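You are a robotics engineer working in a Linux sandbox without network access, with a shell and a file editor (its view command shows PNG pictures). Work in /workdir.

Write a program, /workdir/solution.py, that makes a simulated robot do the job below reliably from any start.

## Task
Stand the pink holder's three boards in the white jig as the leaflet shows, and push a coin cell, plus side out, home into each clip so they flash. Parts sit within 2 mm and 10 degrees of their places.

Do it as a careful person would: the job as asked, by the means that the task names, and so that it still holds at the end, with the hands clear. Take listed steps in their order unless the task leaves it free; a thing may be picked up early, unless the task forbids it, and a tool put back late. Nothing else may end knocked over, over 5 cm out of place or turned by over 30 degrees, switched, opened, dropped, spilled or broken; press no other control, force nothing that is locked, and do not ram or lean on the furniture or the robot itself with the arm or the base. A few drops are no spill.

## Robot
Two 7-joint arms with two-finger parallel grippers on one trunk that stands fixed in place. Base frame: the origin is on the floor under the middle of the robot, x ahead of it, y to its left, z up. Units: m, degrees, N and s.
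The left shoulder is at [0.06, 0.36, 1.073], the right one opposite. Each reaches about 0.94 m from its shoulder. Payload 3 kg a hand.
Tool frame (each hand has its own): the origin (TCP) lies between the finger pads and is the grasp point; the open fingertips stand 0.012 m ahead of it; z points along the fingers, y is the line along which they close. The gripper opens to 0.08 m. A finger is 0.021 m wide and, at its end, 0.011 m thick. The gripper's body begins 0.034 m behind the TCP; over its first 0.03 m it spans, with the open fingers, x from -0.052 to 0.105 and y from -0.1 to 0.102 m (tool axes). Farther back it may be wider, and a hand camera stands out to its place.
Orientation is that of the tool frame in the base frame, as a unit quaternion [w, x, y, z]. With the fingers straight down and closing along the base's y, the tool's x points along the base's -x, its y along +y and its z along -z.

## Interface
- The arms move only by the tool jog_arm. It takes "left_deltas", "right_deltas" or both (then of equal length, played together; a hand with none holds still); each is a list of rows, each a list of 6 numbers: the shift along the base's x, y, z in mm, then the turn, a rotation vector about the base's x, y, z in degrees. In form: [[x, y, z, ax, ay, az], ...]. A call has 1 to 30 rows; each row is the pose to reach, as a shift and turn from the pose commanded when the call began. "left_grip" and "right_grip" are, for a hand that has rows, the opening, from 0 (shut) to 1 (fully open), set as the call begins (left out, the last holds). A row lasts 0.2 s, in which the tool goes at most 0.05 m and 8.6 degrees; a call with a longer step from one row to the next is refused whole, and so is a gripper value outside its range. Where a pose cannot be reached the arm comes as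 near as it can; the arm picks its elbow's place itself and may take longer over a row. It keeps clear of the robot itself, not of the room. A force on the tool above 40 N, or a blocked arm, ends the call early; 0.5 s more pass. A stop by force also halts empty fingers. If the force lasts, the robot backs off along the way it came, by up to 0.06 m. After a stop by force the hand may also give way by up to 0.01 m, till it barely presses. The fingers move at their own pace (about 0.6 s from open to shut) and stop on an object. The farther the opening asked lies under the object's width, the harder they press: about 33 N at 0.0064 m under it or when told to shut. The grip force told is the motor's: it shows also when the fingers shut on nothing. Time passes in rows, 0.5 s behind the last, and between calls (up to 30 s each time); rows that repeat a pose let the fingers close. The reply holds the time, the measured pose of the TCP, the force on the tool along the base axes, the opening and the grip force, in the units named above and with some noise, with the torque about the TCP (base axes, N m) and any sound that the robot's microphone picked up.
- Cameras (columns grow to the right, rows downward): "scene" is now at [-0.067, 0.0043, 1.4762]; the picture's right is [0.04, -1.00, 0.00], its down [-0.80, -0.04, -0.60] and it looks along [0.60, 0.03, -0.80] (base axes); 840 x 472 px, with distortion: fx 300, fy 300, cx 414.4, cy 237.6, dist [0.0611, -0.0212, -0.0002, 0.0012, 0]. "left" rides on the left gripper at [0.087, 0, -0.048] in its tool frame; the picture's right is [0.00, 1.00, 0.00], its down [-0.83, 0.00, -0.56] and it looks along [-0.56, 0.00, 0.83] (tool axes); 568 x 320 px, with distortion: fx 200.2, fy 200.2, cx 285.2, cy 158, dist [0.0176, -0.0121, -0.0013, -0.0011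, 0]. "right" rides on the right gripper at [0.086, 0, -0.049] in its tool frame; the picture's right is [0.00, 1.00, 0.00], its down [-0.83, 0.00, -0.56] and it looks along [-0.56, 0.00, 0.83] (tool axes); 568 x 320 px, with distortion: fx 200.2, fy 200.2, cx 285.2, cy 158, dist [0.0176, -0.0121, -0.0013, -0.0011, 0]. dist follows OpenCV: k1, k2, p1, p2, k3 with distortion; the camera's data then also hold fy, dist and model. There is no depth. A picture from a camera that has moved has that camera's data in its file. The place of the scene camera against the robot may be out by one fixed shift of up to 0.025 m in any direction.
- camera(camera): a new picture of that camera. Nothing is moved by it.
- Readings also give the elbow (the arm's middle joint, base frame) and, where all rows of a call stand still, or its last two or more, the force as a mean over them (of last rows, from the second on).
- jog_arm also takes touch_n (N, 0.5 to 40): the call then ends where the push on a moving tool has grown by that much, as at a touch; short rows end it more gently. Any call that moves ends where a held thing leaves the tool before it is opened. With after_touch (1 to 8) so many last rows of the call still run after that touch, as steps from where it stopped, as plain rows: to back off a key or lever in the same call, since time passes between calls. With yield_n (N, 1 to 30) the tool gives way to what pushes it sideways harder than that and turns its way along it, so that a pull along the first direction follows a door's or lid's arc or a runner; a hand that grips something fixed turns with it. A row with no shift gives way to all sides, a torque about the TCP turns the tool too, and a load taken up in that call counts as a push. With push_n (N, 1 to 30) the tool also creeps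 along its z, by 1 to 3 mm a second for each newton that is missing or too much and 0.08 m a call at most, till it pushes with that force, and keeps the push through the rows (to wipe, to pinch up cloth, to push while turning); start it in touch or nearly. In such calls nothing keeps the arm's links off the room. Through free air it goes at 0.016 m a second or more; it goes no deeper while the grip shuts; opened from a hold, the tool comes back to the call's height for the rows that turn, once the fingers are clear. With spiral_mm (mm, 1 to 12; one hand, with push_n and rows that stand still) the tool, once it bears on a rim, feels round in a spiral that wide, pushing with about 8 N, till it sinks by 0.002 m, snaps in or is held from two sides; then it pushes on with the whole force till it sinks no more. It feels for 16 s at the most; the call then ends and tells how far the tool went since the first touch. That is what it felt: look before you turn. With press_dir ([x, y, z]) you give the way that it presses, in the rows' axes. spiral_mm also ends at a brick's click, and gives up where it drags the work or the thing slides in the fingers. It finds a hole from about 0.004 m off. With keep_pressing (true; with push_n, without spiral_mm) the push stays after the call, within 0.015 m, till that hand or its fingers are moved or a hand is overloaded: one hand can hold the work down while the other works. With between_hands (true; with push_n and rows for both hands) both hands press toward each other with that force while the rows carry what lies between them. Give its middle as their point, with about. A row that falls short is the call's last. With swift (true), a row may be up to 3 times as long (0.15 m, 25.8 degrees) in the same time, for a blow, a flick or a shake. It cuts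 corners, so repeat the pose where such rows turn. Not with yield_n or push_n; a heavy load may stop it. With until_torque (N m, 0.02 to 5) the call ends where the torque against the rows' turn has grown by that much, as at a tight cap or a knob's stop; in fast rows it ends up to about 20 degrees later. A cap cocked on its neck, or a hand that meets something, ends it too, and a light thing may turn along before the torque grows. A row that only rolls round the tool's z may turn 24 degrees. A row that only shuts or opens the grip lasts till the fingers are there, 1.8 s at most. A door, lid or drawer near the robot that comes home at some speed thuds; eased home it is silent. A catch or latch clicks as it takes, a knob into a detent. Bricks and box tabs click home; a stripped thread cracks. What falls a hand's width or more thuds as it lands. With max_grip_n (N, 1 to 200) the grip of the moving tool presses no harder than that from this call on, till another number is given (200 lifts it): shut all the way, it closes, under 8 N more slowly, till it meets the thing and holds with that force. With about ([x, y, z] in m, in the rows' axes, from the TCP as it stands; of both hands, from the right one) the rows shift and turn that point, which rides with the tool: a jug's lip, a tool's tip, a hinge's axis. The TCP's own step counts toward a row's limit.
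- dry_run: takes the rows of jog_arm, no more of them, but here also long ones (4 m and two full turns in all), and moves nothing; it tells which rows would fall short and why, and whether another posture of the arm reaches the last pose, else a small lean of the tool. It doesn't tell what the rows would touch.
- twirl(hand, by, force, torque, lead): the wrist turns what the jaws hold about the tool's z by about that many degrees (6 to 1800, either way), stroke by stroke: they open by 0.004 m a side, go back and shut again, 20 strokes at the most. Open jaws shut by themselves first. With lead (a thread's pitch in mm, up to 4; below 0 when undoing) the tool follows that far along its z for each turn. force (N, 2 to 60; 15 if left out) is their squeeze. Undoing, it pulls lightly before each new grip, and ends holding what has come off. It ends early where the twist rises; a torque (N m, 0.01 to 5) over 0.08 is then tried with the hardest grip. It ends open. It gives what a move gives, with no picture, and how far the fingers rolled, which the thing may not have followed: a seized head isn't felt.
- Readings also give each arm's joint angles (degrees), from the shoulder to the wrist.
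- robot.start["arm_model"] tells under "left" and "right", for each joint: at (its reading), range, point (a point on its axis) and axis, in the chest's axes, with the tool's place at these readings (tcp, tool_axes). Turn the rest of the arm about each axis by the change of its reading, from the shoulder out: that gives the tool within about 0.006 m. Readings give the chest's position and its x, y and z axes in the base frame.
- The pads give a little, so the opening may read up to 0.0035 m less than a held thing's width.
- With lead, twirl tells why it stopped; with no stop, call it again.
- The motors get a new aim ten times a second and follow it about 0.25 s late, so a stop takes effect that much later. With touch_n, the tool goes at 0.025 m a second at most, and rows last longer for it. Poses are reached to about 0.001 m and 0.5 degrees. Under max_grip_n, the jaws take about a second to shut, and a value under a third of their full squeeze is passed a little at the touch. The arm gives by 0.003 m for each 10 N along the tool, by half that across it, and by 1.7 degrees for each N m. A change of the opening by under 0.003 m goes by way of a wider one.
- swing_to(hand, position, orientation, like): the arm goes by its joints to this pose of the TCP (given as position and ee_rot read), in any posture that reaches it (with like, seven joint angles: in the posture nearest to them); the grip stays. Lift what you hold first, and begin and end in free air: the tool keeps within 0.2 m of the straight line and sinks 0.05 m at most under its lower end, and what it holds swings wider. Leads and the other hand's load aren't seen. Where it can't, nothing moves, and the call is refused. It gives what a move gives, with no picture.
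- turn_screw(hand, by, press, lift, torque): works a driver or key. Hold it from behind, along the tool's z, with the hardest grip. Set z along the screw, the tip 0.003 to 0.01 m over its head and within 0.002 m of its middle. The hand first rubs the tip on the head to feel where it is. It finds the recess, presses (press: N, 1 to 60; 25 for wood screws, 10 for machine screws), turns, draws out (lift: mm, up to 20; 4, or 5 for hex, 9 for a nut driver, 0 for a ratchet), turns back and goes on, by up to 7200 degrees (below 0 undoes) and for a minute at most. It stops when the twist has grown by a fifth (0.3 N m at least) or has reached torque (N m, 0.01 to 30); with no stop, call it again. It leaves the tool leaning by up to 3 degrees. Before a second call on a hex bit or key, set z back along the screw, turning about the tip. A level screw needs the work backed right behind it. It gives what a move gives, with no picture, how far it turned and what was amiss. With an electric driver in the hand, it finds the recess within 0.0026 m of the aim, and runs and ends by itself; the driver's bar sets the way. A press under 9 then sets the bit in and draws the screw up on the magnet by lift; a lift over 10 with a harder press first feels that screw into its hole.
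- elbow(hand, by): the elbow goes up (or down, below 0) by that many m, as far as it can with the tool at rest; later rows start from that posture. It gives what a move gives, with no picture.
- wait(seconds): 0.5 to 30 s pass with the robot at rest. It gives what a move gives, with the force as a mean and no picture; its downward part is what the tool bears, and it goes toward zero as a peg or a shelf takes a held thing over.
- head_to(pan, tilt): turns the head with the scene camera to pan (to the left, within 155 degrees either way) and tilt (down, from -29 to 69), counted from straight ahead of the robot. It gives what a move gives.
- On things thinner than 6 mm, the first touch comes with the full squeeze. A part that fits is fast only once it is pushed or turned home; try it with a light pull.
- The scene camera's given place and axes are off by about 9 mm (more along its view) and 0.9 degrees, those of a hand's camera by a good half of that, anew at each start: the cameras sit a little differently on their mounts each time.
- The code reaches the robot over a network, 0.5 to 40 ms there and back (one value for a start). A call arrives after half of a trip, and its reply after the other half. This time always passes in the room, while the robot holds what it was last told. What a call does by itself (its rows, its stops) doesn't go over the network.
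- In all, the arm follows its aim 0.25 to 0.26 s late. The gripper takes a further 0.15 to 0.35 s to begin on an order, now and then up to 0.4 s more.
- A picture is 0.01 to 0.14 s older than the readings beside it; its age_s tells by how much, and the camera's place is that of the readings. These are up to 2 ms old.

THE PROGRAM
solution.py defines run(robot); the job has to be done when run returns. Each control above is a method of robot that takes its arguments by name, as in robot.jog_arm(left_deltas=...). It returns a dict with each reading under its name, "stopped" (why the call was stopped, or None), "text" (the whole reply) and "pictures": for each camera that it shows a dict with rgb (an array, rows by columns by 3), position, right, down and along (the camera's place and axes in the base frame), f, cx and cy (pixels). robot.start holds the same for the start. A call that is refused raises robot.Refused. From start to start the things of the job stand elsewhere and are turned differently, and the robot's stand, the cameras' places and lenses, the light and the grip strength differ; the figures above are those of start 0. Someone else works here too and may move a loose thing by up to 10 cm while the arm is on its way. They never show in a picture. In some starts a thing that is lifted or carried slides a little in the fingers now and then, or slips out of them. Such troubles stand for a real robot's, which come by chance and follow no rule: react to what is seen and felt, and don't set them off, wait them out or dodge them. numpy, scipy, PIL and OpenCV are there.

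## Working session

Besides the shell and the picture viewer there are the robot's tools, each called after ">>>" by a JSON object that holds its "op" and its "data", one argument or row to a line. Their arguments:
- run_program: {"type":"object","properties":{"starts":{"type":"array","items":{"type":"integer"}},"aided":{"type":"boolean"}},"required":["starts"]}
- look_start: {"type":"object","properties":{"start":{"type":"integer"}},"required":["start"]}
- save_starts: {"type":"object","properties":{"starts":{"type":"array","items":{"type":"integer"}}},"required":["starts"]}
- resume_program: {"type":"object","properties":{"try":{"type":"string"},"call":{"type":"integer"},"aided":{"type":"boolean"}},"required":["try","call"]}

Start 0 reads:
time: 0.0
left_position: [0.5451, 0.1642, 1.0351]
left_ee_rot: [0.0, 0.0, 1.0, 0.0]
left_ft_force: [0.1, 0.0, 0.5]
left_moment: [0.03, 0.0, 0.0]
left_finger_gap: 0.0799
left_finger_force: 0.0
left_joint angles: [17.0, -1.9, 5.0, 126.4, 0.2, 55.5, 21.8]
left_elbow: [0.1251, 0.3312, 1.3938]
right_position: [0.5515, -0.3257, 1.0551]
right_ee_rot: [0.0, 0.0, 1.0, 0.0]
right_ft_force: [1.2, -0.3, -0.6]
right_moment: [0.0, -0.04, 0.0]
right_finger_gap: 0.0803
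right_finger_force: 0.2
right_joint angles: [0.5, -8.3, 3.4, 130.6, 0.6, 57.7, 3.5]
right_elbow: [0.0999, -0.3549, 1.3989]
chest position: [-0.0001, 0.0002, 1.073]
chest axes: [[1.0, 0.0, 0.0], [0.0, 1.0, 0.0], [0.0, 0.0, 1.0]]
head pan, tilt: [2.5, 52.8]
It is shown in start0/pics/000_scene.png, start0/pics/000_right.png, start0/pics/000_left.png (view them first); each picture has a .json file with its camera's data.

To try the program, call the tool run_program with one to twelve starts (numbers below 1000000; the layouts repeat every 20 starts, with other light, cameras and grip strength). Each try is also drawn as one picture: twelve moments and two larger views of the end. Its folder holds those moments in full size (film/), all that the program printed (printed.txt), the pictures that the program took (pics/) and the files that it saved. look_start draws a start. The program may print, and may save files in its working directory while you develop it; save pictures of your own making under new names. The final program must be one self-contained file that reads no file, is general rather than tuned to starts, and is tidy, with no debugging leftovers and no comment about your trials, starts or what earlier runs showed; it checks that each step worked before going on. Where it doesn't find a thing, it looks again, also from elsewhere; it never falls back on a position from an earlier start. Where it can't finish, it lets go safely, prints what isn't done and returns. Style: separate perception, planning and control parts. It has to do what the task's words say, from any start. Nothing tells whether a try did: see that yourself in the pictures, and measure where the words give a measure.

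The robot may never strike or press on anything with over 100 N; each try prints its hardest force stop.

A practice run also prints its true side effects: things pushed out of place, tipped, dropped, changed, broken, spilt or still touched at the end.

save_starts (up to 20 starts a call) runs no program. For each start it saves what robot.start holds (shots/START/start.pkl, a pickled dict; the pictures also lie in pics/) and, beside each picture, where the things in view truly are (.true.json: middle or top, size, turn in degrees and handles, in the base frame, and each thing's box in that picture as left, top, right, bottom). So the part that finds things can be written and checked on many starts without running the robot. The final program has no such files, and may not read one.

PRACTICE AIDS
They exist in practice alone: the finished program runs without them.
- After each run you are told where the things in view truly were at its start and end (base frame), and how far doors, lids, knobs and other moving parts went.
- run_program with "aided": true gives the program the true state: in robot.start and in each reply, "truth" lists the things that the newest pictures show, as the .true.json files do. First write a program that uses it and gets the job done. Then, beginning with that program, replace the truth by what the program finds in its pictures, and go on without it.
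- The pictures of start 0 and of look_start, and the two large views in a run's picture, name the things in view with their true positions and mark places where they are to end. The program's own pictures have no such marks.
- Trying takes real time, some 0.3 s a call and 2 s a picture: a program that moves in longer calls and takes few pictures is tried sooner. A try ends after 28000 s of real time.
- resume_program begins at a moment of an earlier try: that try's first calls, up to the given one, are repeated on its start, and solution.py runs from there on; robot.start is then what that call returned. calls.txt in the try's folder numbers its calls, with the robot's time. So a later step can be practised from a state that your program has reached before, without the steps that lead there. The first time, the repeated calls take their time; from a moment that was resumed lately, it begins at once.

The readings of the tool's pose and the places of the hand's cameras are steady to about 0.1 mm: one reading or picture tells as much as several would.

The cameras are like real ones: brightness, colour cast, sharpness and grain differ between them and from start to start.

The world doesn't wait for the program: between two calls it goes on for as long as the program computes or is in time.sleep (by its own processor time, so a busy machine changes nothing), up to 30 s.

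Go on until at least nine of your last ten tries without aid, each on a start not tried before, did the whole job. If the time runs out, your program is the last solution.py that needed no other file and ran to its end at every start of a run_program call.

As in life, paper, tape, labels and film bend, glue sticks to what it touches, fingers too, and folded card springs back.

```bash
cd /workdir; ls -laR . | head -50; cat start0/pics/*.json; nproc; free -g; python3 -c "import cv2, scipy, numpy; print(cv2.__version__, scipy.__version__, numpy.__version__)"
```

```text
.:
total 16
drwxr-xr-x  4 agent agent 4096 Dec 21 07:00 .
drwxr-xr-x 22 root  root  4096 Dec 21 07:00 ..
drwxr-xr-x  2 agent agent 4096 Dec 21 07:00 pics
drwxr-xr-x  3 agent agent 4096 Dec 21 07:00 start0

./pics:
total 8
drwxr-xr-x 2 agent agent 4096 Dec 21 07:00 .
drwxr-xr-x 4 agent agent 4096 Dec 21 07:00 ..

./start0:
total 12
drwxr-xr-x 3 agent agent 4096 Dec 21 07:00 .
drwxr-xr-x 4 agent agent 4096 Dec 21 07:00 ..
drwxr-xr-x 2 agent agent 4096 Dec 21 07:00 pics

./start0/pics:
total 976
drwxr-xr-x 2 agent agent   4096 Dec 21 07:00 .
drwxr-xr-x 3 agent agent   4096 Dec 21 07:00 ..
-rw-r--r-- 1 agent agent    273 Jan  1  1970 000_left.json
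-rw-r--r-- 1 agent agent 249760 Jan  1  1970 000_left.png
-rw-r--r-- 1 agent agent    275 Jan  1  1970 000_right.json
-rw-r--r-- 1 agent agent 223888 Jan  1  1970 000_right.png
-rw-r--r-- 1 agent agent    275 Jan  1  1970 000_scene.json
-rw-r--r-- 1 agent agent 503309 Jan  1  1970 000_scene.png
{"position": [0.4583, 0.164, 1.0827], "right": [-0.002, 1.0, 0.0016], "down": [0.8272, 0.0007, 0.5618], "along": [0.5618, 0.0025, -0.8272], "f": 200.2, "cx": 285.2, "cy": 158.0, "fy": 200.2, "dist": [0.0176, -0.0121, -0.0013, -0.0011, 0], "model": "radial", "age_s": 0.043}{"position": [0.4658, -0.3254, 1.1032], "right": [-0.002, 1.0, 0.0015], "down": [0.8274, 0.0008, 0.5616], "along": [0.5616, 0.0024, -0.8274], "f": 200.2, "cx": 285.2, "cy": 158.0, "fy": 200.2, "dist": [0.0176, -0.0121, -0.0013, -0.0011, 0], "model": "radial", "age_s": 0.023}{"position": [-0.067, 0.0043, 1.4762], "right": [0.0444, -0.999, 0.0], "down": [-0.796, -0.0354, -0.6042], "along": [0.6036, 0.0269, -0.7968], "f": 300.0, "cx": 414.4, "cy": 237.6, "fy": 300.0, "dist": [0.0611, -0.0212, -0.0002, 0.0012, 0], "model": "radial", "age_s": 0.038}2
               total        used        free      shared  buff/cache   available
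Mem:               3           0           3           0           0           3
Swap:              0           0           0
4.12.0 1.16.1 2.3.5
```

View /workdir/start0/pics/000_scene.png

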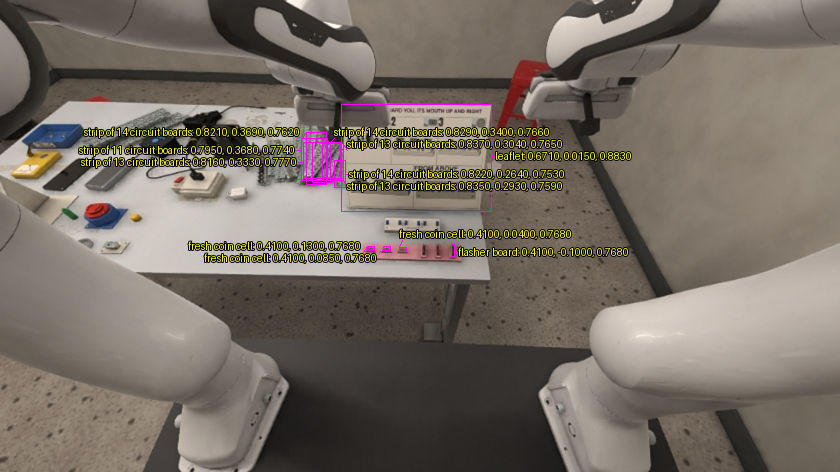

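View /workdir/start0/pics/000_right.png

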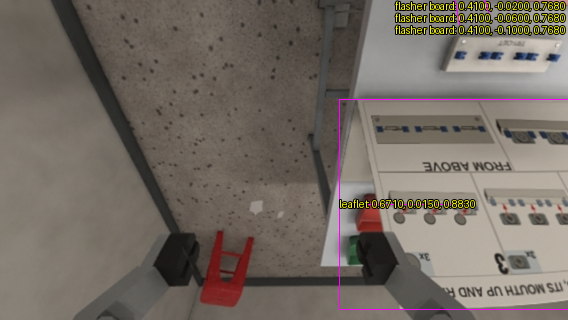

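View /workdir/start0/pics/000_left.png

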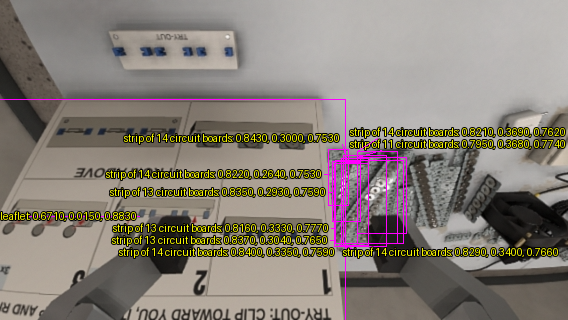

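>>> {"op": "save_starts", "data": {
  "starts": [0,1,2,3,4,5,6,7,8,9,10,11,12,13,14,15,16,17,18,19]
}}

```text
shots/0: start.pkl, pics/000_scene.true.json, pics/000_right.true.json, pics/000_left.true.json
shots/1: start.pkl, pics/000_scene.true.json, pics/000_right.true.json, pics/000_left.true.json
shots/2: start.pkl, pics/000_scene.true.json, pics/000_right.true.json, pics/000_left.true.json
shots/3: start.pkl, pics/000_scene.true.json, pics/000_right.true.json, pics/000_left.true.json
shots/4: start.pkl, pics/000_scene.true.json, pics/000_right.true.json, pics/000_left.true.json
shots/5: start.pkl, pics/000_scene.true.json, pics/000_right.true.json, pics/000_left.true.json
shots/6: start.pkl, pics/000_scene.true.json, pics/000_right.true.json, pics/000_left.true.json
shots/7: start.pkl, pics/000_scene.true.json, pics/000_right.true.json, pics/000_left.true.json
shots/8: start.pkl, pics/000_scene.true.json, pics/000_right.true.json, pics/000_left.true.json
shots/9: start.pkl, pics/000_scene.true.json, pics/000_right.true.json, pics/000_left.true.json
shots/10: start.pkl, pics/000_scene.true.json, pics/000_right.true.json, pics/000_left.true.json
shots/11: start.pkl, pics/000_scene.true.json, pics/000_right.true.json, pics/000_left.true.json
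shots/12: start.pkl, pics/000_scene.true.json, pics/000_right.true.json, pics/000_left.true.json
shots/13: start.pkl, pics/000_scene.true.json, pics/000_right.true.json, pics/000_left.true.json
shots/14: start.pkl, pics/000_scene.true.json, pics/000_right.true.json, pics/000_left.true.json
shots/15: start.pkl, pics/000_scene.true.json, pics/000_right.true.json, pics/000_left.true.json
shots/16: start.pkl, pics/000_scene.true.json, pics/000_right.true.json, pics/000_left.true.json
shots/17: start.pkl, pics/000_scene.true.json, pics/000_right.true.json, pics/000_left.true.json
shots/18: start.pkl, pics/000_scene.true.json, pics/000_right.true.json, pics/000_left.true.json
shots/19: start.pkl, pics/000_scene.true.json, pics/000_right.true.json, pics/000_left.true.json
```

```bash
cd /workdir; ls -R shots/0; cat shots/0/pics/000_scene.true.json; echo; python3 -c "
import pickle
s=pickle.load(open('shots/0/start.pkl','rb'))
for k,v in s.items():
    if k!='pictures': print(k,':',v)
for k,v in s['pictures'].items():
    print(k,{a:(b if a!='rgb' else b.shape) for a,b in v.items()})
"
```

```text
shots/0:
pics
start.pkl

shots/0/pics:
000_left.json
000_left.png
000_left.true.json
000_right.json
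000_right.png
000_right.true.json
000_scene.json
000_scene.png
000_scene.true.json
{"time_s": 0.0, "things": [{"name": "flasher board", "centre": [0.41, -0.02, 0.768], "size": [0.034, 0.021, 0.006], "yaw": 0.0, "tilt": 92, "foot_top_z": [0.758, 0.779]}, {"name": "fresh coin cell", "centre": [0.41, 0.13, 0.768], "size": [0.02, 0.02, 0.003], "yaw": -90.0, "tilt": 90, "foot_top_z": [0.758, 0.778], "box": [367, 246, 374, 250]}, {"name": "flasher board", "centre": [0.41, -0.06, 0.768], "size": [0.034, 0.021, 0.006], "yaw": -180.0, "tilt": 92, "foot_top_z": [0.758, 0.779]}, {"name": "fresh coin cell", "centre": [0.41, 0.085, 0.768], "size": [0.02, 0.02, 0.003], "yaw": -90.0, "tilt": 90, "foot_top_z": [0.758, 0.778], "box": [383, 246, 390, 250]}, {"name": "flasher board", "centre": [0.41, -0.1, 0.768], "size": [0.034, 0.021, 0.006], "yaw": 0.0, "tilt": 92, "foot_top_z": [0.758, 0.779], "box": [451, 244, 454, 256]}, {"name": "fresh coin cell", "centre": [0.41, 0.04, 0.768], "size": [0.02, 0.02, 0.003], "yaw": -90.0, "tilt": 90, "foot_top_z": [0.758, 0.778], "box": [399, 247, 406, 251]}, {"name": "leaflet", "centre": [0.671, 0.015, 0.883], "size": [0.42, 0.193, 0.265], "yaw": -90.0, "tilt": 0, "foot_top_z": [0.75, 1.015], "box": [341, 104, 491, 211]}, {"name": "strip of 14 circuit boards", "centre": [0.822, 0.264, 0.753], "size": [0.034, 0.294, 0.006], "yaw": -93.0, "tilt": 180, "foot_top_z": [0.75, 0.756], "box": [334, 160, 345, 187]}, {"name": "strip of 13 circuit boards", "centre": [0.816, 0.333, 0.777], "size": [0.034, 0.273, 0.006], "yaw": 74.0, "tilt": 4, "foot_top_z": [0.769, 0.786], "box": [303, 142, 340, 178]}, {"name": "strip of 11 circuit boards", "centre": [0.795, 0.368, 0.774], "size": [0.034, 0.231, 0.006], "yaw": 87.0, "tilt": 2, "foot_top_z": [0.768, 0.779], "box":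 [301, 138, 327, 180]}, {"name": "strip of 13 circuit boards", "centre": [0.837, 0.304, 0.765], "size": [0.034, 0.273, 0.006], "yaw": -94.0, "tilt": 177, "foot_top_z": [0.761, 0.769], "box": [322, 143, 343, 178]}, {"name": "strip of 13 circuit boards", "centre": [0.835, 0.293, 0.759], "size": [0.034, 0.273, 0.006], "yaw": 88.0, "tilt": 0, "foot_top_z": [0.756, 0.762], "box": [326, 149, 343, 180]}, {"name": "strip of 14 circuit boards", "centre": [0.829, 0.34, 0.766], "size": [0.034, 0.294, 0.006], "yaw": -91.0, "tilt": 176, "foot_top_z": [0.761, 0.77], "box": [312, 142, 330, 182]}, {"name": "strip of 14 circuit boards", "centre": [0.843, 0.3, 0.753], "size": [0.034, 0.294, 0.006], "yaw": -92.0, "tilt": 180, "foot_top_z": [0.75, 0.756]}, {"name": "strip of 14 circuit boards", "centre": [0.84, 0.335, 0.759], "size": [0.034, 0.294, 0.006], "yaw": 91.0, "tilt": 0, "foot_top_z": [0.756, 0.762]}, {"name": "strip of 14 circuit boards", "centre": [0.821, 0.369, 0.762], "size": [0.034, 0.294, 0.006], "yaw": 94.0, "tilt": 3, "foot_top_z": [0.757, 0.766], "box": [306, 132, 326, 184]}]}
stopped : None
text : time: 0.0
left_position: [0.5451, 0.1642, 1.0351]
left_ee_rot: [0.0, 0.0, 1.0, 0.0]
left_ft_force: [0.1, 0.0, 0.5]
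left_moment: [0.03, 0.0, 0.0]
left_finger_gap: 0.0799
left_finger_force: 0.0
left_joint angles: [17.0, -1.9, 5.0, 126.4, 0.2, 55.5, 21.8]
left_elbow: [0.1251, 0.3312, 1.3938]
right_position: [0.5515, -0.3257, 1.0551]
right_ee_rot: [0.0, 0.0, 1.0, 0.0]
right_ft_force: [1.2, -0.3, -0.6]
right_moment: [0.0, -0.04, 0.0]
right_finger_gap: 0.0803
right_finger_force: 0.2
right_joint angles: [0.5, -8.3, 3.4, 130.6, 0.6, 57.7, 3.5]
right_elbow: [0.0999, -0.3549, 1.3989]
chest position: [-0.0001, 0.0002, 1.073]
chest axes: [[1.0, 0.0, 0.0], [0.0, 1.0, 0.0], [0.0, 0.0, 1.0]]
head pan, tilt: [2.5, 52.8]
time : 0.0
left_position : [0.5451, 0.1642, 1.0351]
left_ee_rot : [0.0, 0.0, 1.0, 0.0]
left_ft_force : [0.1, 0.0, 0.5]
left_moment : [0.03, 0.0, 0.0]
left_finger_gap : 0.0799
left_finger_force : 0.0
left_joint angles : [17.0, -1.9, 5.0, 126.4, 0.2, 55.5, 21.8]
left_elbow : [0.1251, 0.3312, 1.3938]
right_position : [0.5515, -0.3257, 1.0551]
right_ee_rot : [0.0, 0.0, 1.0, 0.0]
right_ft_force : [1.2, -0.3, -0.6]
right_moment : [0.0, -0.04, 0.0]
right_finger_gap : 0.0803
right_finger_force : 0.2
right_joint angles : [0.5, -8.3, 3.4, 130.6, 0.6, 57.7, 3.5]
right_elbow : [0.0999, -0.3549, 1.3989]
chest position : [-0.0001, 0.0002, 1.073]
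chest axes : [[1.0, 0.0, 0.0], [0.0, 1.0, 0.0], [0.0, 0.0, 1.0]]
head pan, tilt : [2.5, 52.8]
arm_model : {'left': {'at': [16.98, -1.92, 4.98, 126.42, 0.2, 55.49, 21.85], 'range': [[-164.0, 164.0], [-99.0, 99.0], [-164.0, 164.0], [6.0, 174.0], [-164.0, 164.0], [-33.0, 179.0], [-209.0, 119.0]], 'point': [[0.06, 0.36, 0.0], [0.06, 0.36, 0.0], [0.0499, 0.3631, 0.3158], [0.1263, 0.3322, 0.3186], [0.4633, 0.1968, 0.169], [0.4633, 0.1968, 0.169], [0.545, 0.1641, 0.062]], 'axis': [[0.0, 0.0, -1.0], [0.2921, 0.9564, 0.0], [0.032, -0.0098, -0.9994], [0.374, 0.9274, 0.0029], [-0.7648, 0.3066, 0.5666], [0.3722, 0.9282, 0.0], [0.0, 0.0, 1.0]], 'slides': [False, False, False, False, False, False, False], 'tcp': [0.545, 0.1641, -0.038], 'tool_axes': [[-1.0, 0.0, 0.0], [0.0, 1.0, 0.0], [0.0, 0.0, -1.0]]}, 'right': {'at': [0.46, -8.31, 3.41, 130.6, 0.58, 57.69, 3.52], 'range': [[-164.0, 164.0], [-99.0, 99.0], [-164.0, 164.0], [6.0, 174.0], [-164.0, 164.0], [-33.0, 179.0], [-209.0, 119.0]], 'point': [[0.06, -0.36, 0.0], [0.06, -0.36, 0.0], [0.0144, -0.3604, 0.3127], [0.0958, -0.3548, 0.3246], [0.4637, -0.3313, 0.1891], [0.4637, -0.3313, 0.1891], [0.5515, -0.3259, 0.0821]], 'axis': [[0.0, 0.0, 1.0], [-0.0081, 1.0, 0.0], [-0.1444, -0.0012, 0.9895], [-0.0669, 0.9977, -0.0086], [0.8436, 0.052, -0.5345], [-0.0615, 0.9981, 0.0], [0.0001, 0.0, -1.0]], 'slides': [False, False, False, False, False, False, False], 'tcp': [0.5516, -0.3259, -0.0179], 'tool_axes': [[-1.0, 0.0, -0.0001], [0.0, 1.0, 0.0], [0.0001, 0.0, -1.0]]}}
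scene {'position': array([-0.067 ,  0.0043,  1.4762]), 'right': array([ 0.0444, -0.999 ,  0.    ]), 'down': array([-0.796 , -0.0354, -0.6042]), 'along': array([ 0.6036,  0.0269, -0.7968]), 'f': 300.0, 'cx': 414.4, 'cy': 237.6, 'fy': 300.0, 'dist': array([ 0.0611, -0.0212, -0.0002,  0.0012,  0.    ]), 'model': 'radial', 'age_s': 0.038, 'rgb': (472, 840, 3)}
right {'position': array([ 0.4658, -0.3254,  1.1032]), 'right': array([-0.002 ,  1.    ,  0.0015]), 'down': array([8.274e-01, 8.000e-04, 5.616e-01]), 'along': array([ 0.5616,  0.0024, -0.8274]), 'f': 200.2, 'cx': 285.2, 'cy': 158.0, 'fy': 200.2, 'dist': array([ 0.0176, -0.0121, -0.0013, -0.0011,  0.    ]), 'model': 'radial', 'age_s': 0.023, 'rgb': (320, 568, 3)}
left {'position': array([0.4583, 0.164 , 1.0827]), 'right': array([-0.002 ,  1.    ,  0.0016]), 'down': array([8.272e-01, 7.000e-04, 5.618e-01]), 'along': array([ 0.5618,  0.0025, -0.8272]), 'f': 200.2, 'cx': 285.2, 'cy': 158.0, 'fy': 200.2, 'dist': array([ 0.0176, -0.0121, -0.0013, -0.0011,  0.    ]), 'model': 'radial', 'age_s': 0.043, 'rgb': (320, 568, 3)}
```

```bash
cd /workdir; python3 -c "
import json,pickle
for i in range(20):
    s=pickle.load(open(f'shots/{i}/start.pkl','rb'))
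    print(i,s['left_position'],s['right_position'],s['head pan, tilt'],s['chest position'], s['left_ee_rot'])
    seen=set()
    for c in ['scene','left','right']:
        t=json.load(open(f'shots/{i}/pics/000_{c}.true.json'))
        for th in t['things']:
            k=(th['name'],tuple(th['centre']))
            if k in seen or 'strip' in th['name']: continue
            seen.add(k)
            print('    ',th['name'],th['centre'],th['yaw'],th['tilt'],th['size'],th['foot_top_z'],{a:b for a,b in th.items() if a not in ('name','centre','yaw','tilt','size','foot_top_z','box')})
"
mkdir -p tmp; python3 -c "
import cv2,numpy as np
ims=[cv2.imread(f'shots/{i}/pics/000_scene.png') for i in range(20)]
for k in range(0,20,4):
    cv2.imwrite(f'tmp/m{k}.png',np.vstack([np.hstack(ims[k:k+2]),np.hstack(ims[k+2:k+4])]))
"
```

```text
0 [0.5451, 0.1642, 1.0351] [0.5515, -0.3257, 1.0551] [2.5, 52.8] [-0.0001, 0.0002, 1.073] [0.0, 0.0, 1.0, 0.0]
     flasher board [0.41, -0.02, 0.768] 0.0 92 [0.034, 0.021, 0.006] [0.758, 0.779] {}
     fresh coin cell [0.41, 0.13, 0.768] -90.0 90 [0.02, 0.02, 0.003] [0.758, 0.778] {}
     flasher board [0.41, -0.06, 0.768] -180.0 92 [0.034, 0.021, 0.006] [0.758, 0.779] {}
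     fresh coin cell [0.41, 0.085, 0.768] -90.0 90 [0.02, 0.02, 0.003] [0.758, 0.778] {}
     flasher board [0.41, -0.1, 0.768] 0.0 92 [0.034, 0.021, 0.006] [0.758, 0.779] {}
     fresh coin cell [0.41, 0.04, 0.768] -90.0 90 [0.02, 0.02, 0.003] [0.758, 0.778] {}
     leaflet [0.671, 0.015, 0.883] -90.0 0 [0.42, 0.193, 0.265] [0.75, 1.015] {}
1 [0.5719, 0.2208, 1.0799] [0.5563, -0.2805, 1.0388] [8.9, 52.4] [-0.0001, -0.0, 1.0729] [0.0, 0.0, 1.0, 0.0]
     fresh coin cell [0.41, 0.18, 0.768] -90.0 90 [0.02, 0.02, 0.003] [0.758, 0.778] {}
     fresh coin cell [0.41, 0.135, 0.768] -90.0 90 [0.02, 0.02, 0.003] [0.758, 0.778] {}
     flasher board [0.41, -0.05, 0.768] 0.0 92 [0.034, 0.021, 0.006] [0.758, 0.779] {}
     fresh coin cell [0.41, 0.09, 0.768] -90.0 90 [0.02, 0.02, 0.003] [0.758, 0.778] {}
     leaflet [0.675, 0.062, 0.883] -92.0 0 [0.42, 0.193, 0.265] [0.75, 1.015] {}
2 [0.5142, 0.1846, 1.0138] [0.5449, -0.153, 1.0281] [13.4, 58.9] [-0.0001, -0.0001, 1.073] [0.0, 0.0, 1.0, 0.0]
     flasher board [0.31, 0.03, 0.768] 0.0 92 [0.034, 0.021, 0.006] [0.758, 0.779] {}
     fresh coin cell [0.31, 0.18, 0.768] -90.0 90 [0.02, 0.02, 0.003] [0.758, 0.778] {}
     fresh coin cell [0.31, 0.135, 0.768] -90.0 90 [0.02, 0.02, 0.003] [0.758, 0.778] {}
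     flasher board [0.31, -0.05, 0.768] 0.0 92 [0.034, 0.021, 0.006] [0.758, 0.779] {}
     fresh coin cell [0.31, 0.09, 0.768] -90.0 90 [0.02, 0.02, 0.003] [0.758, 0.778] {}
     leaflet [0.556, 0.061, 0.883] -91.0 0 [0.42, 0.193, 0.265] [0.75, 1.015] {}
3 [0.4507, 0.1796, 1.0019] [0.5807, -0.2097, 1.0602] [14.3, 59.0] [-0.0001, -0.0, 1.0731] [0.0, 0.0, 1.0, 0.0]
     flasher board [0.31, 0.03, 0.768] 0.0 92 [0.034, 0.021, 0.006] [0.758, 0.779] {}
     fresh coin cell [0.31, 0.18, 0.768] -90.0 90 [0.02, 0.02, 0.003] [0.758, 0.778] {}
     flasher board [0.31, -0.009, 0.768] -180.0 92 [0.034, 0.021, 0.006] [0.758, 0.779] {}
     fresh coin cell [0.31, 0.135, 0.768] -90.0 90 [0.02, 0.02, 0.003] [0.758, 0.778] {}
     flasher board [0.31, -0.05, 0.768] 0.0 92 [0.034, 0.021, 0.006] [0.758, 0.779] {}
     fresh coin cell [0.31, 0.09, 0.768] -90.0 90 [0.02, 0.02, 0.003] [0.758, 0.778] {}
     leaflet [0.556, 0.061, 0.883] -91.0 0 [0.42, 0.193, 0.265] [0.75, 1.015] {}
     parts tray [0.76, -0.01, 0.767] 87.0 0 [0.15, 0.11, 0.035] [0.75, 0.785] {}
4 [0.4763, 0.2652, 1.0858] [0.5575, -0.256, 1.1021] [5.6, 54.6] [0.0, 0.0001, 1.0731] [0.0, 0.0, 1.0, 0.0]
     flasher board [0.36, 0.03, 0.768] 0.0 92 [0.034, 0.021, 0.006] [0.758, 0.779] {}
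     fresh coin cell [0.36, 0.18, 0.768] -90.0 90 [0.02, 0.02, 0.003] [0.758, 0.778] {}
     flasher board [0.36, -0.01, 0.768] -180.0 92 [0.034, 0.021, 0.006] [0.758, 0.779] {}
     fresh coin cell [0.36, 0.135, 0.768] -90.0 90 [0.02, 0.02, 0.003] [0.758, 0.778] {}
     flasher board [0.36, -0.05, 0.768] 0.0 92 [0.034, 0.021, 0.006] [0.758, 0.779] {}
     fresh coin cell [0.36, 0.09, 0.768] -90.0 90 [0.02, 0.02, 0.003] [0.758, 0.778] {}
     leaflet [0.594, 0.062, 0.883] -89.0 0 [0.42, 0.193, 0.265] [0.75, 1.015] {}
5 [0.5321, 0.3882, 1.0743] [0.5299, -0.1055, 1.0762] [0.7, 57.6] [-0.0001, 0.0, 1.0729] [0.0, 0.0, 1.0, 0.0]
     flasher board [0.36, 0.08, 0.768] 0.0 92 [0.034, 0.021, 0.006] [0.758, 0.779] {}
     fresh coin cell [0.36, 0.23, 0.768] -90.0 90 [0.02, 0.02, 0.003] [0.758, 0.778] {}
     flasher board [0.36, 0.04, 0.768] -180.0 92 [0.034, 0.021, 0.006] [0.758, 0.779] {}
     fresh coin cell [0.36, 0.185, 0.768] -90.0 90 [0.02, 0.02, 0.003] [0.758, 0.778] {}
     flasher board [0.36, 0.0, 0.768] 0.0 92 [0.034, 0.021, 0.006] [0.758, 0.779] {}
     fresh coin cell [0.36, 0.14, 0.768] -90.0 90 [0.02, 0.02, 0.003] [0.758, 0.778] {}
     leaflet [0.621, 0.115, 0.883] -90.0 0 [0.42, 0.193, 0.265] [0.75, 1.015] {}
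6 [0.5385, 0.1209, 1.0318] [0.4546, -0.3388, 1.0041] [-11.3, 59.0] [-0.0001, 0.0, 1.0731] [0.0, 0.0, 1.0, 0.0]
     flasher board [0.31, -0.07, 0.768] 0.0 92 [0.034, 0.021, 0.006] [0.758, 0.779] {}
     fresh coin cell [0.31, 0.08, 0.768] -90.0 90 [0.02, 0.02, 0.003] [0.758, 0.778] {}
     flasher board [0.31, -0.109, 0.768] -180.0 92 [0.034, 0.021, 0.006] [0.758, 0.779] {}
     fresh coin cell [0.31, 0.035, 0.768] -90.0 90 [0.02, 0.02, 0.003] [0.758, 0.778] {}
     flasher board [0.31, -0.15, 0.768] 0.0 92 [0.034, 0.021, 0.006] [0.758, 0.779] {}
     fresh coin cell [0.31, -0.01, 0.768] -90.0 90 [0.02, 0.02, 0.003] [0.758, 0.778] {}
     leaflet [0.571, -0.035, 0.883] -90.0 0 [0.42, 0.193, 0.265] [0.75, 1.015] {}
7 [0.4303, 0.2983, 1.0227] [0.5646, -0.1496, 1.0336] [2.9, 57.7] [-0.0, 0.0, 1.073] [0.0, -0.001, 1.0, 0.0]
     flasher board [0.31, 0.08, 0.768] 0.0 92 [0.034, 0.021, 0.006] [0.758, 0.779] {}
     fresh coin cell [0.31, 0.23, 0.768] -90.0 90 [0.02, 0.02, 0.003] [0.758, 0.778] {}
     flasher board [0.31, 0.041, 0.768] -180.0 92 [0.034, 0.021, 0.006] [0.758, 0.779] {}
     fresh coin cell [0.31, 0.185, 0.768] -90.0 90 [0.02, 0.02, 0.003] [0.758, 0.778] {}
     flasher board [0.31, 0.0, 0.768] 0.0 92 [0.034, 0.021, 0.006] [0.758, 0.779] {}
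     fresh coin cell [0.31, 0.14, 0.768] -90.0 90 [0.02, 0.02, 0.003] [0.758, 0.778] {}
     leaflet [0.571, 0.115, 0.883] -90.0 0 [0.42, 0.193, 0.265] [0.75, 1.015] {}
     parts tray [0.76, 0.04, 0.767] 87.0 0 [0.15, 0.11, 0.035] [0.75, 0.785] {}
8 [0.4295, 0.3755, 1.0293] [0.48, -0.0714, 1.0352] [9.3, 55.2] [0.0002, -0.0002, 1.0728] [0.0, 0.0, 1.0, 0.0]
     flasher board [0.36, 0.13, 0.768] 0.0 92 [0.034, 0.021, 0.006] [0.758, 0.779] {}
     fresh coin cell [0.36, 0.28, 0.768] -90.0 90 [0.02, 0.02, 0.003] [0.758, 0.778] {}
     flasher board [0.36, 0.091, 0.768] -180.0 92 [0.034, 0.021, 0.006] [0.758, 0.779] {}
     fresh coin cell [0.36, 0.235, 0.768] -90.0 90 [0.02, 0.02, 0.003] [0.758, 0.778] {}
     flasher board [0.36, 0.05, 0.768] 0.0 92 [0.034, 0.021, 0.006] [0.758, 0.779] {}
     fresh coin cell [0.36, 0.19, 0.768] -90.0 90 [0.02, 0.02, 0.003] [0.758, 0.778] {}
     leaflet [0.621, 0.165, 0.883] -90.0 0 [0.42, 0.193, 0.265] [0.75, 1.015] {}
9 [0.4705, 0.1181, 0.998] [0.4992, -0.3021, 0.9994] [0.4, 57.1] [0.0001, 0.0, 1.0731] [0.0, 0.0, 1.0, 0.0]
     flasher board [0.31, -0.02, 0.768] 0.0 92 [0.034, 0.021, 0.006] [0.758, 0.779] {}
     fresh coin cell [0.31, 0.13, 0.768] -90.0 90 [0.02, 0.02, 0.003] [0.758, 0.778] {}
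     fresh coin cell [0.31, 0.085, 0.768] -90.0 90 [0.02, 0.02, 0.003] [0.758, 0.778] {}
     flasher board [0.31, -0.1, 0.768] 0.0 92 [0.034, 0.021, 0.006] [0.758, 0.779] {}
     fresh coin cell [0.31, 0.04, 0.768] -90.0 90 [0.02, 0.02, 0.003] [0.758, 0.778] {}
     leaflet [0.571, 0.015, 0.883] -90.0 0 [0.42, 0.193, 0.265] [0.75, 1.015] {}
     parts tray [0.76, -0.06, 0.767] 87.0 0 [0.15, 0.11, 0.035] [0.75, 0.785] {}
10 [0.5993, 0.2264, 1.0851] [0.5949, -0.2215, 1.0493] [0.3, 57.4] [-0.0001, 0.0, 1.0731] [0.0, 0.0, 1.0, 0.0]
     flasher board [0.31, 0.03, 0.768] 0.0 92 [0.034, 0.021, 0.006] [0.758, 0.779] {}
     fresh coin cell [0.31, 0.18, 0.768] -90.0 90 [0.02, 0.02, 0.003] [0.758, 0.778] {}
     fresh coin cell [0.31, 0.135, 0.768] -90.0 90 [0.02, 0.02, 0.003] [0.758, 0.778] {}
     flasher board [0.31, -0.05, 0.768] 0.0 92 [0.034, 0.021, 0.006] [0.758, 0.779] {}
     fresh coin cell [0.31, 0.09, 0.768] -90.0 90 [0.02, 0.02, 0.003] [0.758, 0.778] {}
     leaflet [0.571, 0.065, 0.883] -90.0 0 [0.42, 0.193, 0.265] [0.75, 1.015] {}
     parts tray [0.76, -0.01, 0.767] 87.0 0 [0.15, 0.11, 0.035] [0.75, 0.785] {}
11 [0.4392, 0.2762, 1.0004] [0.4782, -0.0812, 1.0087] [4.9, 57.4] [0.0, -0.0, 1.0731] [0.0, 0.0, 1.0, 0.0]
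     flasher board [0.31, 0.08, 0.768] 0.0 92 [0.034, 0.021, 0.006] [0.758, 0.779] {}
     fresh coin cell [0.31, 0.23, 0.768] -90.0 90 [0.02, 0.02, 0.003] [0.758, 0.778] {}
     flasher board [0.31, 0.041, 0.768] -180.0 92 [0.034, 0.021, 0.006] [0.758, 0.779] {}
     fresh coin cell [0.31, 0.185, 0.768] -90.0 90 [0.02, 0.02, 0.003] [0.758, 0.778] {}
     flasher board [0.31, 0.0, 0.768] 0.0 92 [0.034, 0.021, 0.006] [0.758, 0.779] {}
     fresh coin cell [0.31, 0.14, 0.768] -90.0 90 [0.02, 0.02, 0.003] [0.758, 0.778] {}
     leaflet [0.571, 0.115, 0.883] -90.0 0 [0.42, 0.193, 0.265] [0.75, 1.015] {}
12 [0.4598, 0.4082, 1.0611] [0.584, -0.1146, 1.0605] [23.4, 55.7] [0.0, 0.0, 1.0729] [0.0, 0.0, 1.0, 0.0]
     flasher board [0.36, 0.13, 0.768] 0.0 92 [0.034, 0.021, 0.006] [0.758, 0.779] {}
     fresh coin cell [0.36, 0.28, 0.768] -90.0 90 [0.02, 0.02, 0.003] [0.758, 0.778] {}
     flasher board [0.36, 0.091, 0.768] -180.0 92 [0.034, 0.021, 0.006] [0.758, 0.779] {}
     fresh coin cell [0.36, 0.235, 0.768] -90.0 90 [0.02, 0.02, 0.003] [0.758, 0.778] {}
     flasher board [0.36, 0.05, 0.768] 0.0 92 [0.034, 0.021, 0.006] [0.758, 0.779] {}
     fresh coin cell [0.36, 0.19, 0.768] -90.0 90 [0.02, 0.02, 0.003] [0.758, 0.778] {}
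     leaflet [0.621, 0.165, 0.883] -90.0 0 [0.42, 0.193, 0.265] [0.75, 1.015] {}
     parts tray [0.81, 0.09, 0.767] 87.0 0 [0.15, 0.11, 0.035] [0.75, 0.785] {}
     plug charger [0.565, 0.735, 0.762] 105.0 0 [0.062, 0.036, 0.024] [0.75, 0.774] {}
13 [0.5645, 0.2016, 1.0901] [0.5214, -0.2966, 1.0878] [3.3, 57.2] [-0.0001, 0.0001, 1.0729] [0.0, 0.0, 1.0, 0.0]
     flasher board [0.31, -0.02, 0.768] 0.0 92 [0.034, 0.021, 0.006] [0.758, 0.779] {}
     fresh coin cell [0.31, 0.13, 0.768] -90.0 90 [0.02, 0.02, 0.003] [0.758, 0.778] {}
     flasher board [0.31, -0.06, 0.768] -180.0 92 [0.034, 0.021, 0.006] [0.758, 0.779] {}
     fresh coin cell [0.31, 0.085, 0.768] -90.0 90 [0.02, 0.02, 0.003] [0.758, 0.778] {}
     flasher board [0.31, -0.1, 0.768] 0.0 92 [0.034, 0.021, 0.006] [0.758, 0.779] {}
     fresh coin cell [0.31, 0.04, 0.768] -90.0 90 [0.02, 0.02, 0.003] [0.758, 0.778] {}
     leaflet [0.571, 0.015, 0.883] -90.0 0 [0.42, 0.193, 0.265] [0.75, 1.015] {}
14 [0.4633, 0.2415, 1.0921] [0.519, -0.1711, 1.0887] [-4.2, 60.0] [0.0001, -0.0, 1.073] [0.0, 0.0, 1.0, 0.0]
     fresh coin cell [0.31, 0.18, 0.768] -90.0 90 [0.02, 0.02, 0.003] [0.758, 0.778] {}
     fresh coin cell [0.31, 0.135, 0.768] -90.0 90 [0.02, 0.02, 0.003] [0.758, 0.778] {}
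     flasher board [0.31, -0.05, 0.768] 0.0 92 [0.034, 0.021, 0.006] [0.758, 0.779] {}
     fresh coin cell [0.31, 0.09, 0.768] -90.0 90 [0.02, 0.02, 0.003] [0.758, 0.778] {}
     leaflet [0.571, 0.065, 0.883] -90.0 0 [0.42, 0.193, 0.265] [0.75, 1.015] {}
15 [0.5732, 0.1498, 1.0579] [0.5029, -0.2305, 1.0601] [0.0, 57.5] [-0.0002, -0.0001, 1.073] [0.0, 0.0, 1.0, 0.0]
     flasher board [0.31, -0.02, 0.768] 0.0 92 [0.034, 0.021, 0.006] [0.758, 0.779] {}
     fresh coin cell [0.31, 0.13, 0.768] -90.0 90 [0.02, 0.02, 0.003] [0.758, 0.778] {}
     fresh coin cell [0.31, 0.085, 0.768] -90.0 90 [0.02, 0.02, 0.003] [0.758, 0.778] {}
     flasher board [0.31, -0.1, 0.768] 0.0 92 [0.034, 0.021, 0.006] [0.758, 0.779] {}
     fresh coin cell [0.31, 0.04, 0.768] -90.0 90 [0.02, 0.02, 0.003] [0.758, 0.778] {}
     leaflet [0.571, 0.015, 0.883] -90.0 0 [0.42, 0.193, 0.265] [0.75, 1.015] {}
16 [0.5377, 0.2495, 1.0054] [0.5163, -0.1536, 1.0254] [2.3, 57.7] [0.0001, 0.0, 1.073] [0.0, 0.0, 1.0, 0.0]
     fresh coin cell [0.31, 0.18, 0.768] -90.0 90 [0.02, 0.02, 0.003] [0.758, 0.778] {}
     fresh coin cell [0.31, 0.135, 0.768] -90.0 90 [0.02, 0.02, 0.003] [0.758, 0.778] {}
     flasher board [0.31, -0.05, 0.768] 0.0 92 [0.034, 0.021, 0.006] [0.758, 0.779] {}
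     fresh coin cell [0.31, 0.09, 0.768] -90.0 90 [0.02, 0.02, 0.003] [0.758, 0.778] {}
     leaflet [0.571, 0.065, 0.883] -90.0 0 [0.42, 0.193, 0.265] [0.75, 1.015] {}
17 [0.5871, 0.2887, 1.0333] [0.5234, -0.2264, 1.0239] [-2.5, 58.5] [-0.0001, -0.0001, 1.073] [0.0, 0.0, 1.0, 0.0]
     flasher board [0.31, 0.03, 0.768] 0.0 92 [0.034, 0.021, 0.006] [0.758, 0.779] {}
     fresh coin cell [0.31, 0.18, 0.768] -90.0 90 [0.02, 0.02, 0.003] [0.758, 0.778] {}
     fresh coin cell [0.31, 0.135, 0.768] -90.0 90 [0.02, 0.02, 0.003] [0.758, 0.778] {}
     flasher board [0.31, -0.05, 0.768] 0.0 92 [0.034, 0.021, 0.006] [0.758, 0.779] {}
     fresh coin cell [0.31, 0.09, 0.768] -90.0 90 [0.02, 0.02, 0.003] [0.758, 0.778] {}
     leaflet [0.571, 0.065, 0.883] -90.0 0 [0.42, 0.193, 0.265] [0.75, 1.015] {}
18 [0.5114, 0.2213, 1.0928] [0.6162, -0.2964, 1.001] [4.5, 57.0] [-0.0, 0.0001, 1.073] [0.0, 0.0, 1.0, 0.0]
     flasher board [0.31, 0.03, 0.768] 0.0 92 [0.034, 0.021, 0.006] [0.758, 0.779] {}
     fresh coin cell [0.31, 0.18, 0.768] -90.0 90 [0.02, 0.02, 0.003] [0.758, 0.778] {}
     flasher board [0.31, -0.01, 0.768] -180.0 92 [0.034, 0.021, 0.006] [0.758, 0.779] {}
     fresh coin cell [0.31, 0.135, 0.768] -90.0 90 [0.02, 0.02, 0.003] [0.758, 0.778] {}
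     flasher board [0.31, -0.05, 0.768] 0.0 92 [0.034, 0.021, 0.006] [0.758, 0.779] {}
     fresh coin cell [0.31, 0.09, 0.768] -90.0 90 [0.02, 0.02, 0.003] [0.758, 0.778] {}
     leaflet [0.571, 0.065, 0.883] -90.0 0 [0.42, 0.193, 0.265] [0.75, 1.015] {}
     parts tray [0.76, -0.01, 0.767] 87.0 0 [0.15, 0.11, 0.035] [0.75, 0.785] {}
19 [0.5714, 0.2641, 1.0288] [0.5299, -0.2339, 0.9993] [31.5, 49.6] [0.0, -0.0001, 1.0731] [0.0, 0.0, 1.0, 0.0]
     flasher board [0.31, 0.03, 0.768] 0.0 92 [0.034, 0.021, 0.006] [0.758, 0.779] {}
     fresh coin cell [0.31, 0.18, 0.768] -90.0 90 [0.02, 0.02, 0.003] [0.758, 0.778] {}
     flasher board [0.31, -0.009, 0.768] -180.0 92 [0.034, 0.021, 0.006] [0.758, 0.779] {}
     fresh coin cell [0.31, 0.135, 0.768] -90.0 90 [0.02, 0.02, 0.003] [0.758, 0.778] {}
     flasher board [0.31, -0.05, 0.768] 0.0 92 [0.034, 0.021, 0.006] [0.758, 0.779] {}
     fresh coin cell [0.31, 0.09, 0.768] -90.0 90 [0.02, 0.02, 0.003] [0.758, 0.778] {}
     leaflet [0.571, 0.065, 0.883] -90.0 0 [0.42, 0.193, 0.265] [0.75, 1.015] {}
```

View /workdir/tmp/m0.png

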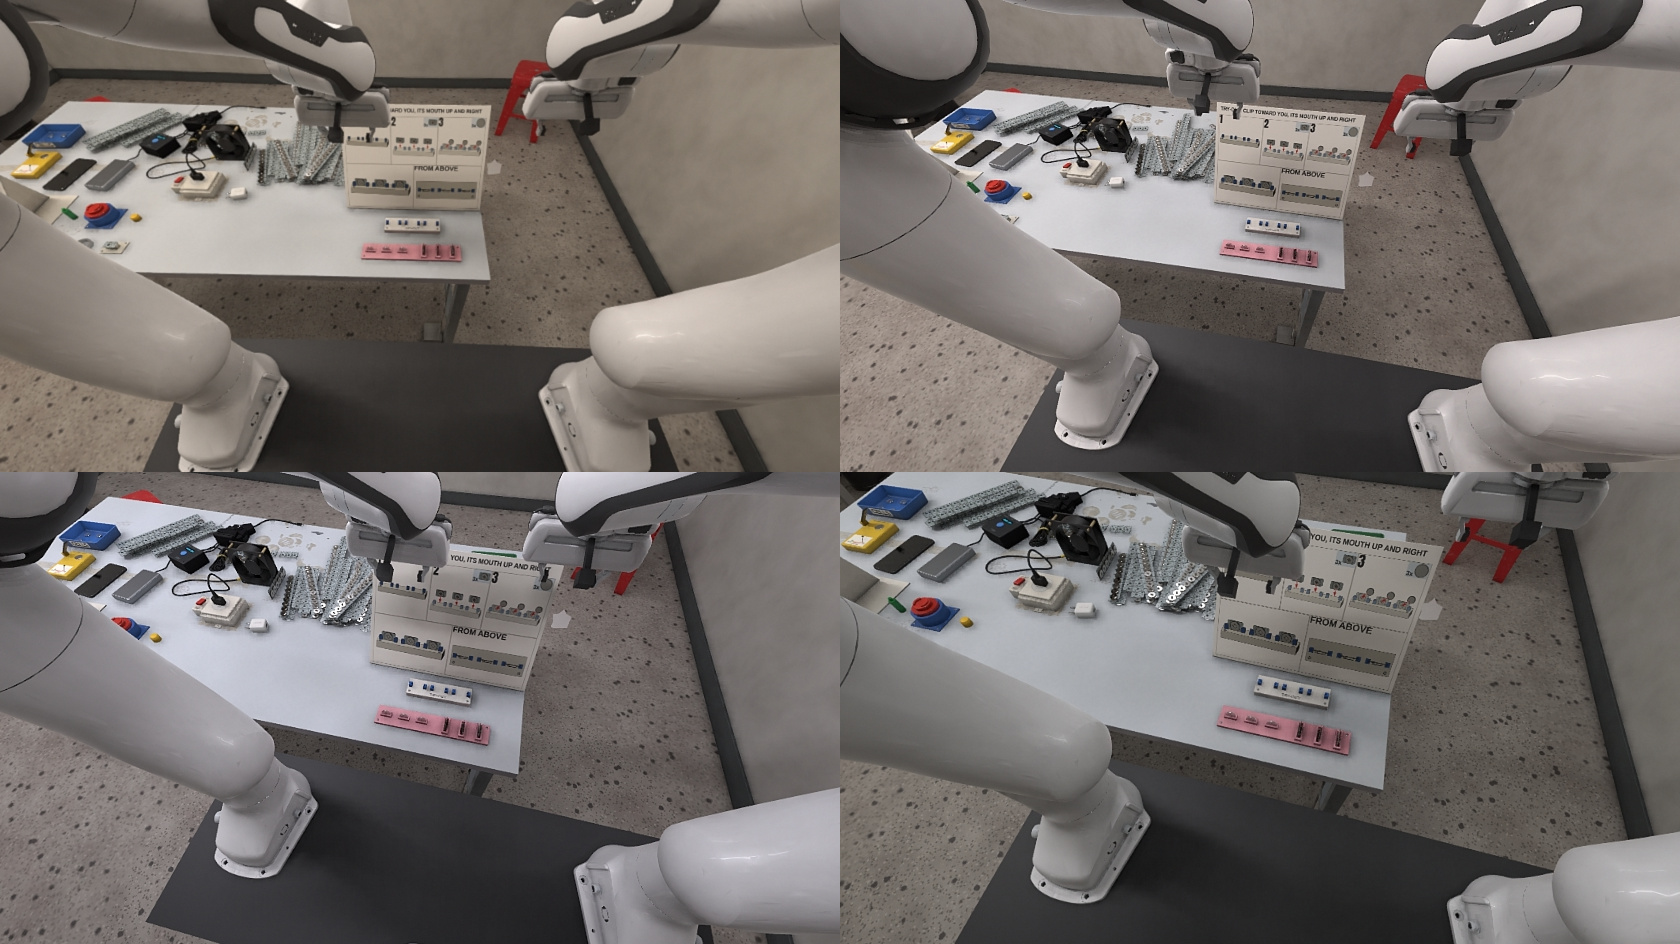

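```bash
cd /workdir; cat > ctl.py <<'EOF'
import numpy as np, pickle
from scipy.spatial.transform import Rotation as Rot

def quat_to_R(q):
    return Rot.from_quat([q[1], q[2], q[3], q[0]]).as_matrix()
DOWN = np.diag([-1.0, 1.0, -1.0])
def rz(a): return Rot.from_euler('z', a, degrees=True).as_matrix()
def ry(a): return Rot.from_euler('y', a, degrees=True).as_matrix()
def rx(a): return Rot.from_euler('x', a, degrees=True).as_matrix()

class Arm:
    def __init__(self, robot, side):
        self.robot, self.side = robot, side
        self.last = robot.start
        self.sync()
    def sync(self):
        self.p = self.pos().copy(); self.R = self.rot()
    def pos(self): return np.array(self.last[self.side + '_position'], float)
    def rot(self): return quat_to_R(self.last[self.side + '_ee_rot'])
    def force(self): return np.array(self.last[self.side + '_ft_force'], float)
    def gap(self): return self.last[self.side + '_finger_gap']
    def move(self, p=None, R=None, grip=None, step=0.04, hold=0, **kw):
        p = self.p if p is None else np.array(p, float)
        R = self.R if R is None else R
        while True:
            d = p - self.p
            rv = Rot.from_matrix(R @ self.R.T).as_rotvec(degrees=True)
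            n = max(1, int(np.ceil(max(np.linalg.norm(d) / step, np.linalg.norm(rv) / 8.0))))
            m = min(n, 30 - hold)
            rows = [list(np.r_[d * 1000, rv] * (i + 1) / n) for i in range(m)]
            rows += [rows[-1]] * hold
            a = {self.side + '_deltas': [[float(v) for v in r] for r in rows]}
            if grip is not None: a[self.side + '_grip'] = grip
            self.last = self.robot.jog_arm(**a, **kw)
            if self.last['stopped']:
                print('stopped', self.last['stopped']); self.sync(); return self.last
            self.p = self.p + d * m / n
            self.R = Rot.from_rotvec(rv * m / n, degrees=True).as_matrix() @ self.R
            if m == n: return self.last
    def pic(self, name=None):
        r = self.robot.camera(camera=self.side)
        pic = r['pictures'][self.side]
        pic['tcp'] = np.array(r.get(self.side + '_position', self.pos())); pic['quat'] = r.get(self.side + '_ee_rot', self.last[self.side + '_ee_rot'])
        if name: pickle.dump(pic, open(name + '.pkl', 'wb'))
        return pic
    def cam_at(self, c, R, **kw):
        return self.move(np.array(c) - R @ np.array([0.087, 0, -0.048]), R, **kw)
EOF
cat ctl.py > solution.py; cat >> solution.py <<'EOF'

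def run(robot):
    L = Arm(robot, 'left'); Rr = Arm(robot, 'right')
    print(robot.start.keys())
    r = L.move([0.42, 0.12, 1.03], DOWN)
    print(r['text']); print(r.keys(), r['pictures'].keys())
    # leaflet
    for i, (y, z) in enumerate([(0.12, 0.98), (0.015, 0.98), (-0.08, 0.98), (-0.08, 0.88), (0.1, 0.88)]):
        x = 0.53 if z > 0.9 else 0.49
        L.cam_at([x, y, z + 0.02], ry(-15) @ DOWN) if False else L.cam_at([x-0.02, y, z + 0.03], ry(-20) @ DOWN)
        L.pic('leaf%d' % i)
        print(L.pos(), L.p)
    L.move([0.45, 0.0, 0.9], DOWN)
    L.pic('over')
    r = robot.camera(camera='scene'); print(r['text'])
EOF
```

```text
(no output)
```

```bash
cd /workdir; python3 -c "
import cv2,numpy as np
a=cv2.imread('shots/1/pics/000_scene.png')[95:280,360:540]
a=cv2.resize(a,None,fx=5,fy=5,interpolation=cv2.INTER_CUBIC)
cv2.imwrite('tmp/a.png',a)
"
```

```text
(no output)
```

View /workdir/tmp/a.png

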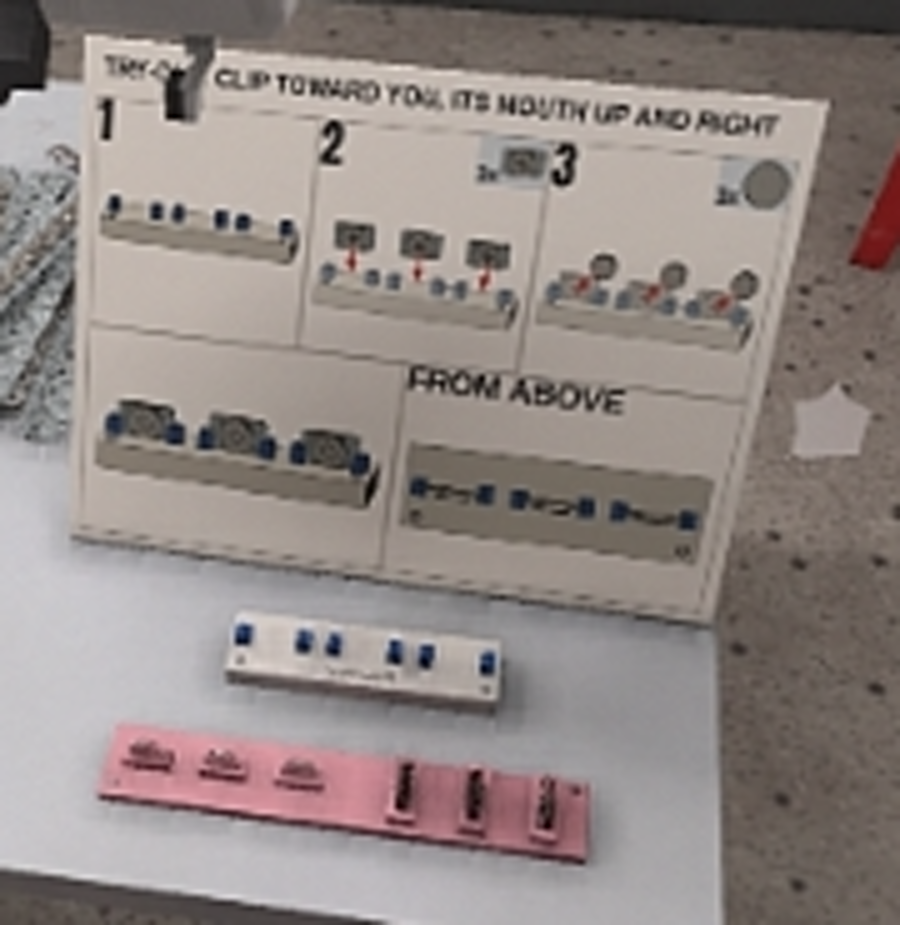

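```bash
cd /workdir; cat > geo.py <<'EOF'
import numpy as np, cv2, pickle
def K(p): return np.array([[p['f'],0,p['cx']],[0,p.get('fy',p['f']),p['cy']],[0,0,1.]])
def Rc(p): return np.array([p['right'],p['down'],p['along']],float)
def ray(p,u,v):
    n=cv2.undistortPoints(np.array([[[u,v]]],float),K(p),np.array(p['dist'],float))[0,0]
    return Rc(p).T@np.r_[n,1]
def hit(p,u,v,val,ax=2):
    d=ray(p,u,v); o=np.array(p['position']); return o+d*(val-o[ax])/d[ax]
def proj(p,P):
    P=np.atleast_2d(np.array(P,float)); q=(P-np.array(p['position']))@Rc(p).T
    return cv2.projectPoints(q,np.zeros(3),np.zeros(3),K(p),np.array(p['dist'],float))[0][:,0]
def load(f): return pickle.load(open(f,'rb'))
def tri(obs):
    A=np.zeros((3,3));b=np.zeros(3)
    for p,u,v in obs:
        d=ray(p,u,v);d/=np.linalg.norm(d);M=np.eye(3)-np.outer(d,d);A+=M;b+=M@np.array(p['position'])
    X=np.linalg.solve(A,b)
    return X,[np.round(proj(p,X)[0]-[u,v],1) for p,u,v in obs]
EOF
python3 -c "
from geo import *
p=load('shots/1/start.pkl')['pictures']['scene']
f=lambda u,v,z:print(np.round(hit(p,360+u/5-.4,95+v/5-.4,z),3))
f(85,37,1.015);f(828,103,1.015);f(73,538,.75);f(715,623,.75)
print('jig');f(228,683,.75);f(500,714,.75);f(228,668,.77);f(500,700,.77);f(233,612,.77)
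print('holder');f(100,797,.75);f(588,860,.75);f(120,725,.755);f(150,750,.778)
"
```

```text
[0.785 0.267 1.015]
[ 0.775 -0.176  1.015]
[0.618 0.264 0.75 ]
[ 0.607 -0.172  0.75 ]
jig
[0.507 0.136 0.75 ]
[ 0.509 -0.038  0.75 ]
[0.504 0.134 0.77 ]
[ 0.504 -0.036  0.77 ]
[0.55  0.139 0.77 ]
holder
[0.408 0.196 0.75 ]
[ 0.409 -0.095  0.75 ]
[0.46  0.195 0.755]
[0.428 0.168 0.778]
```

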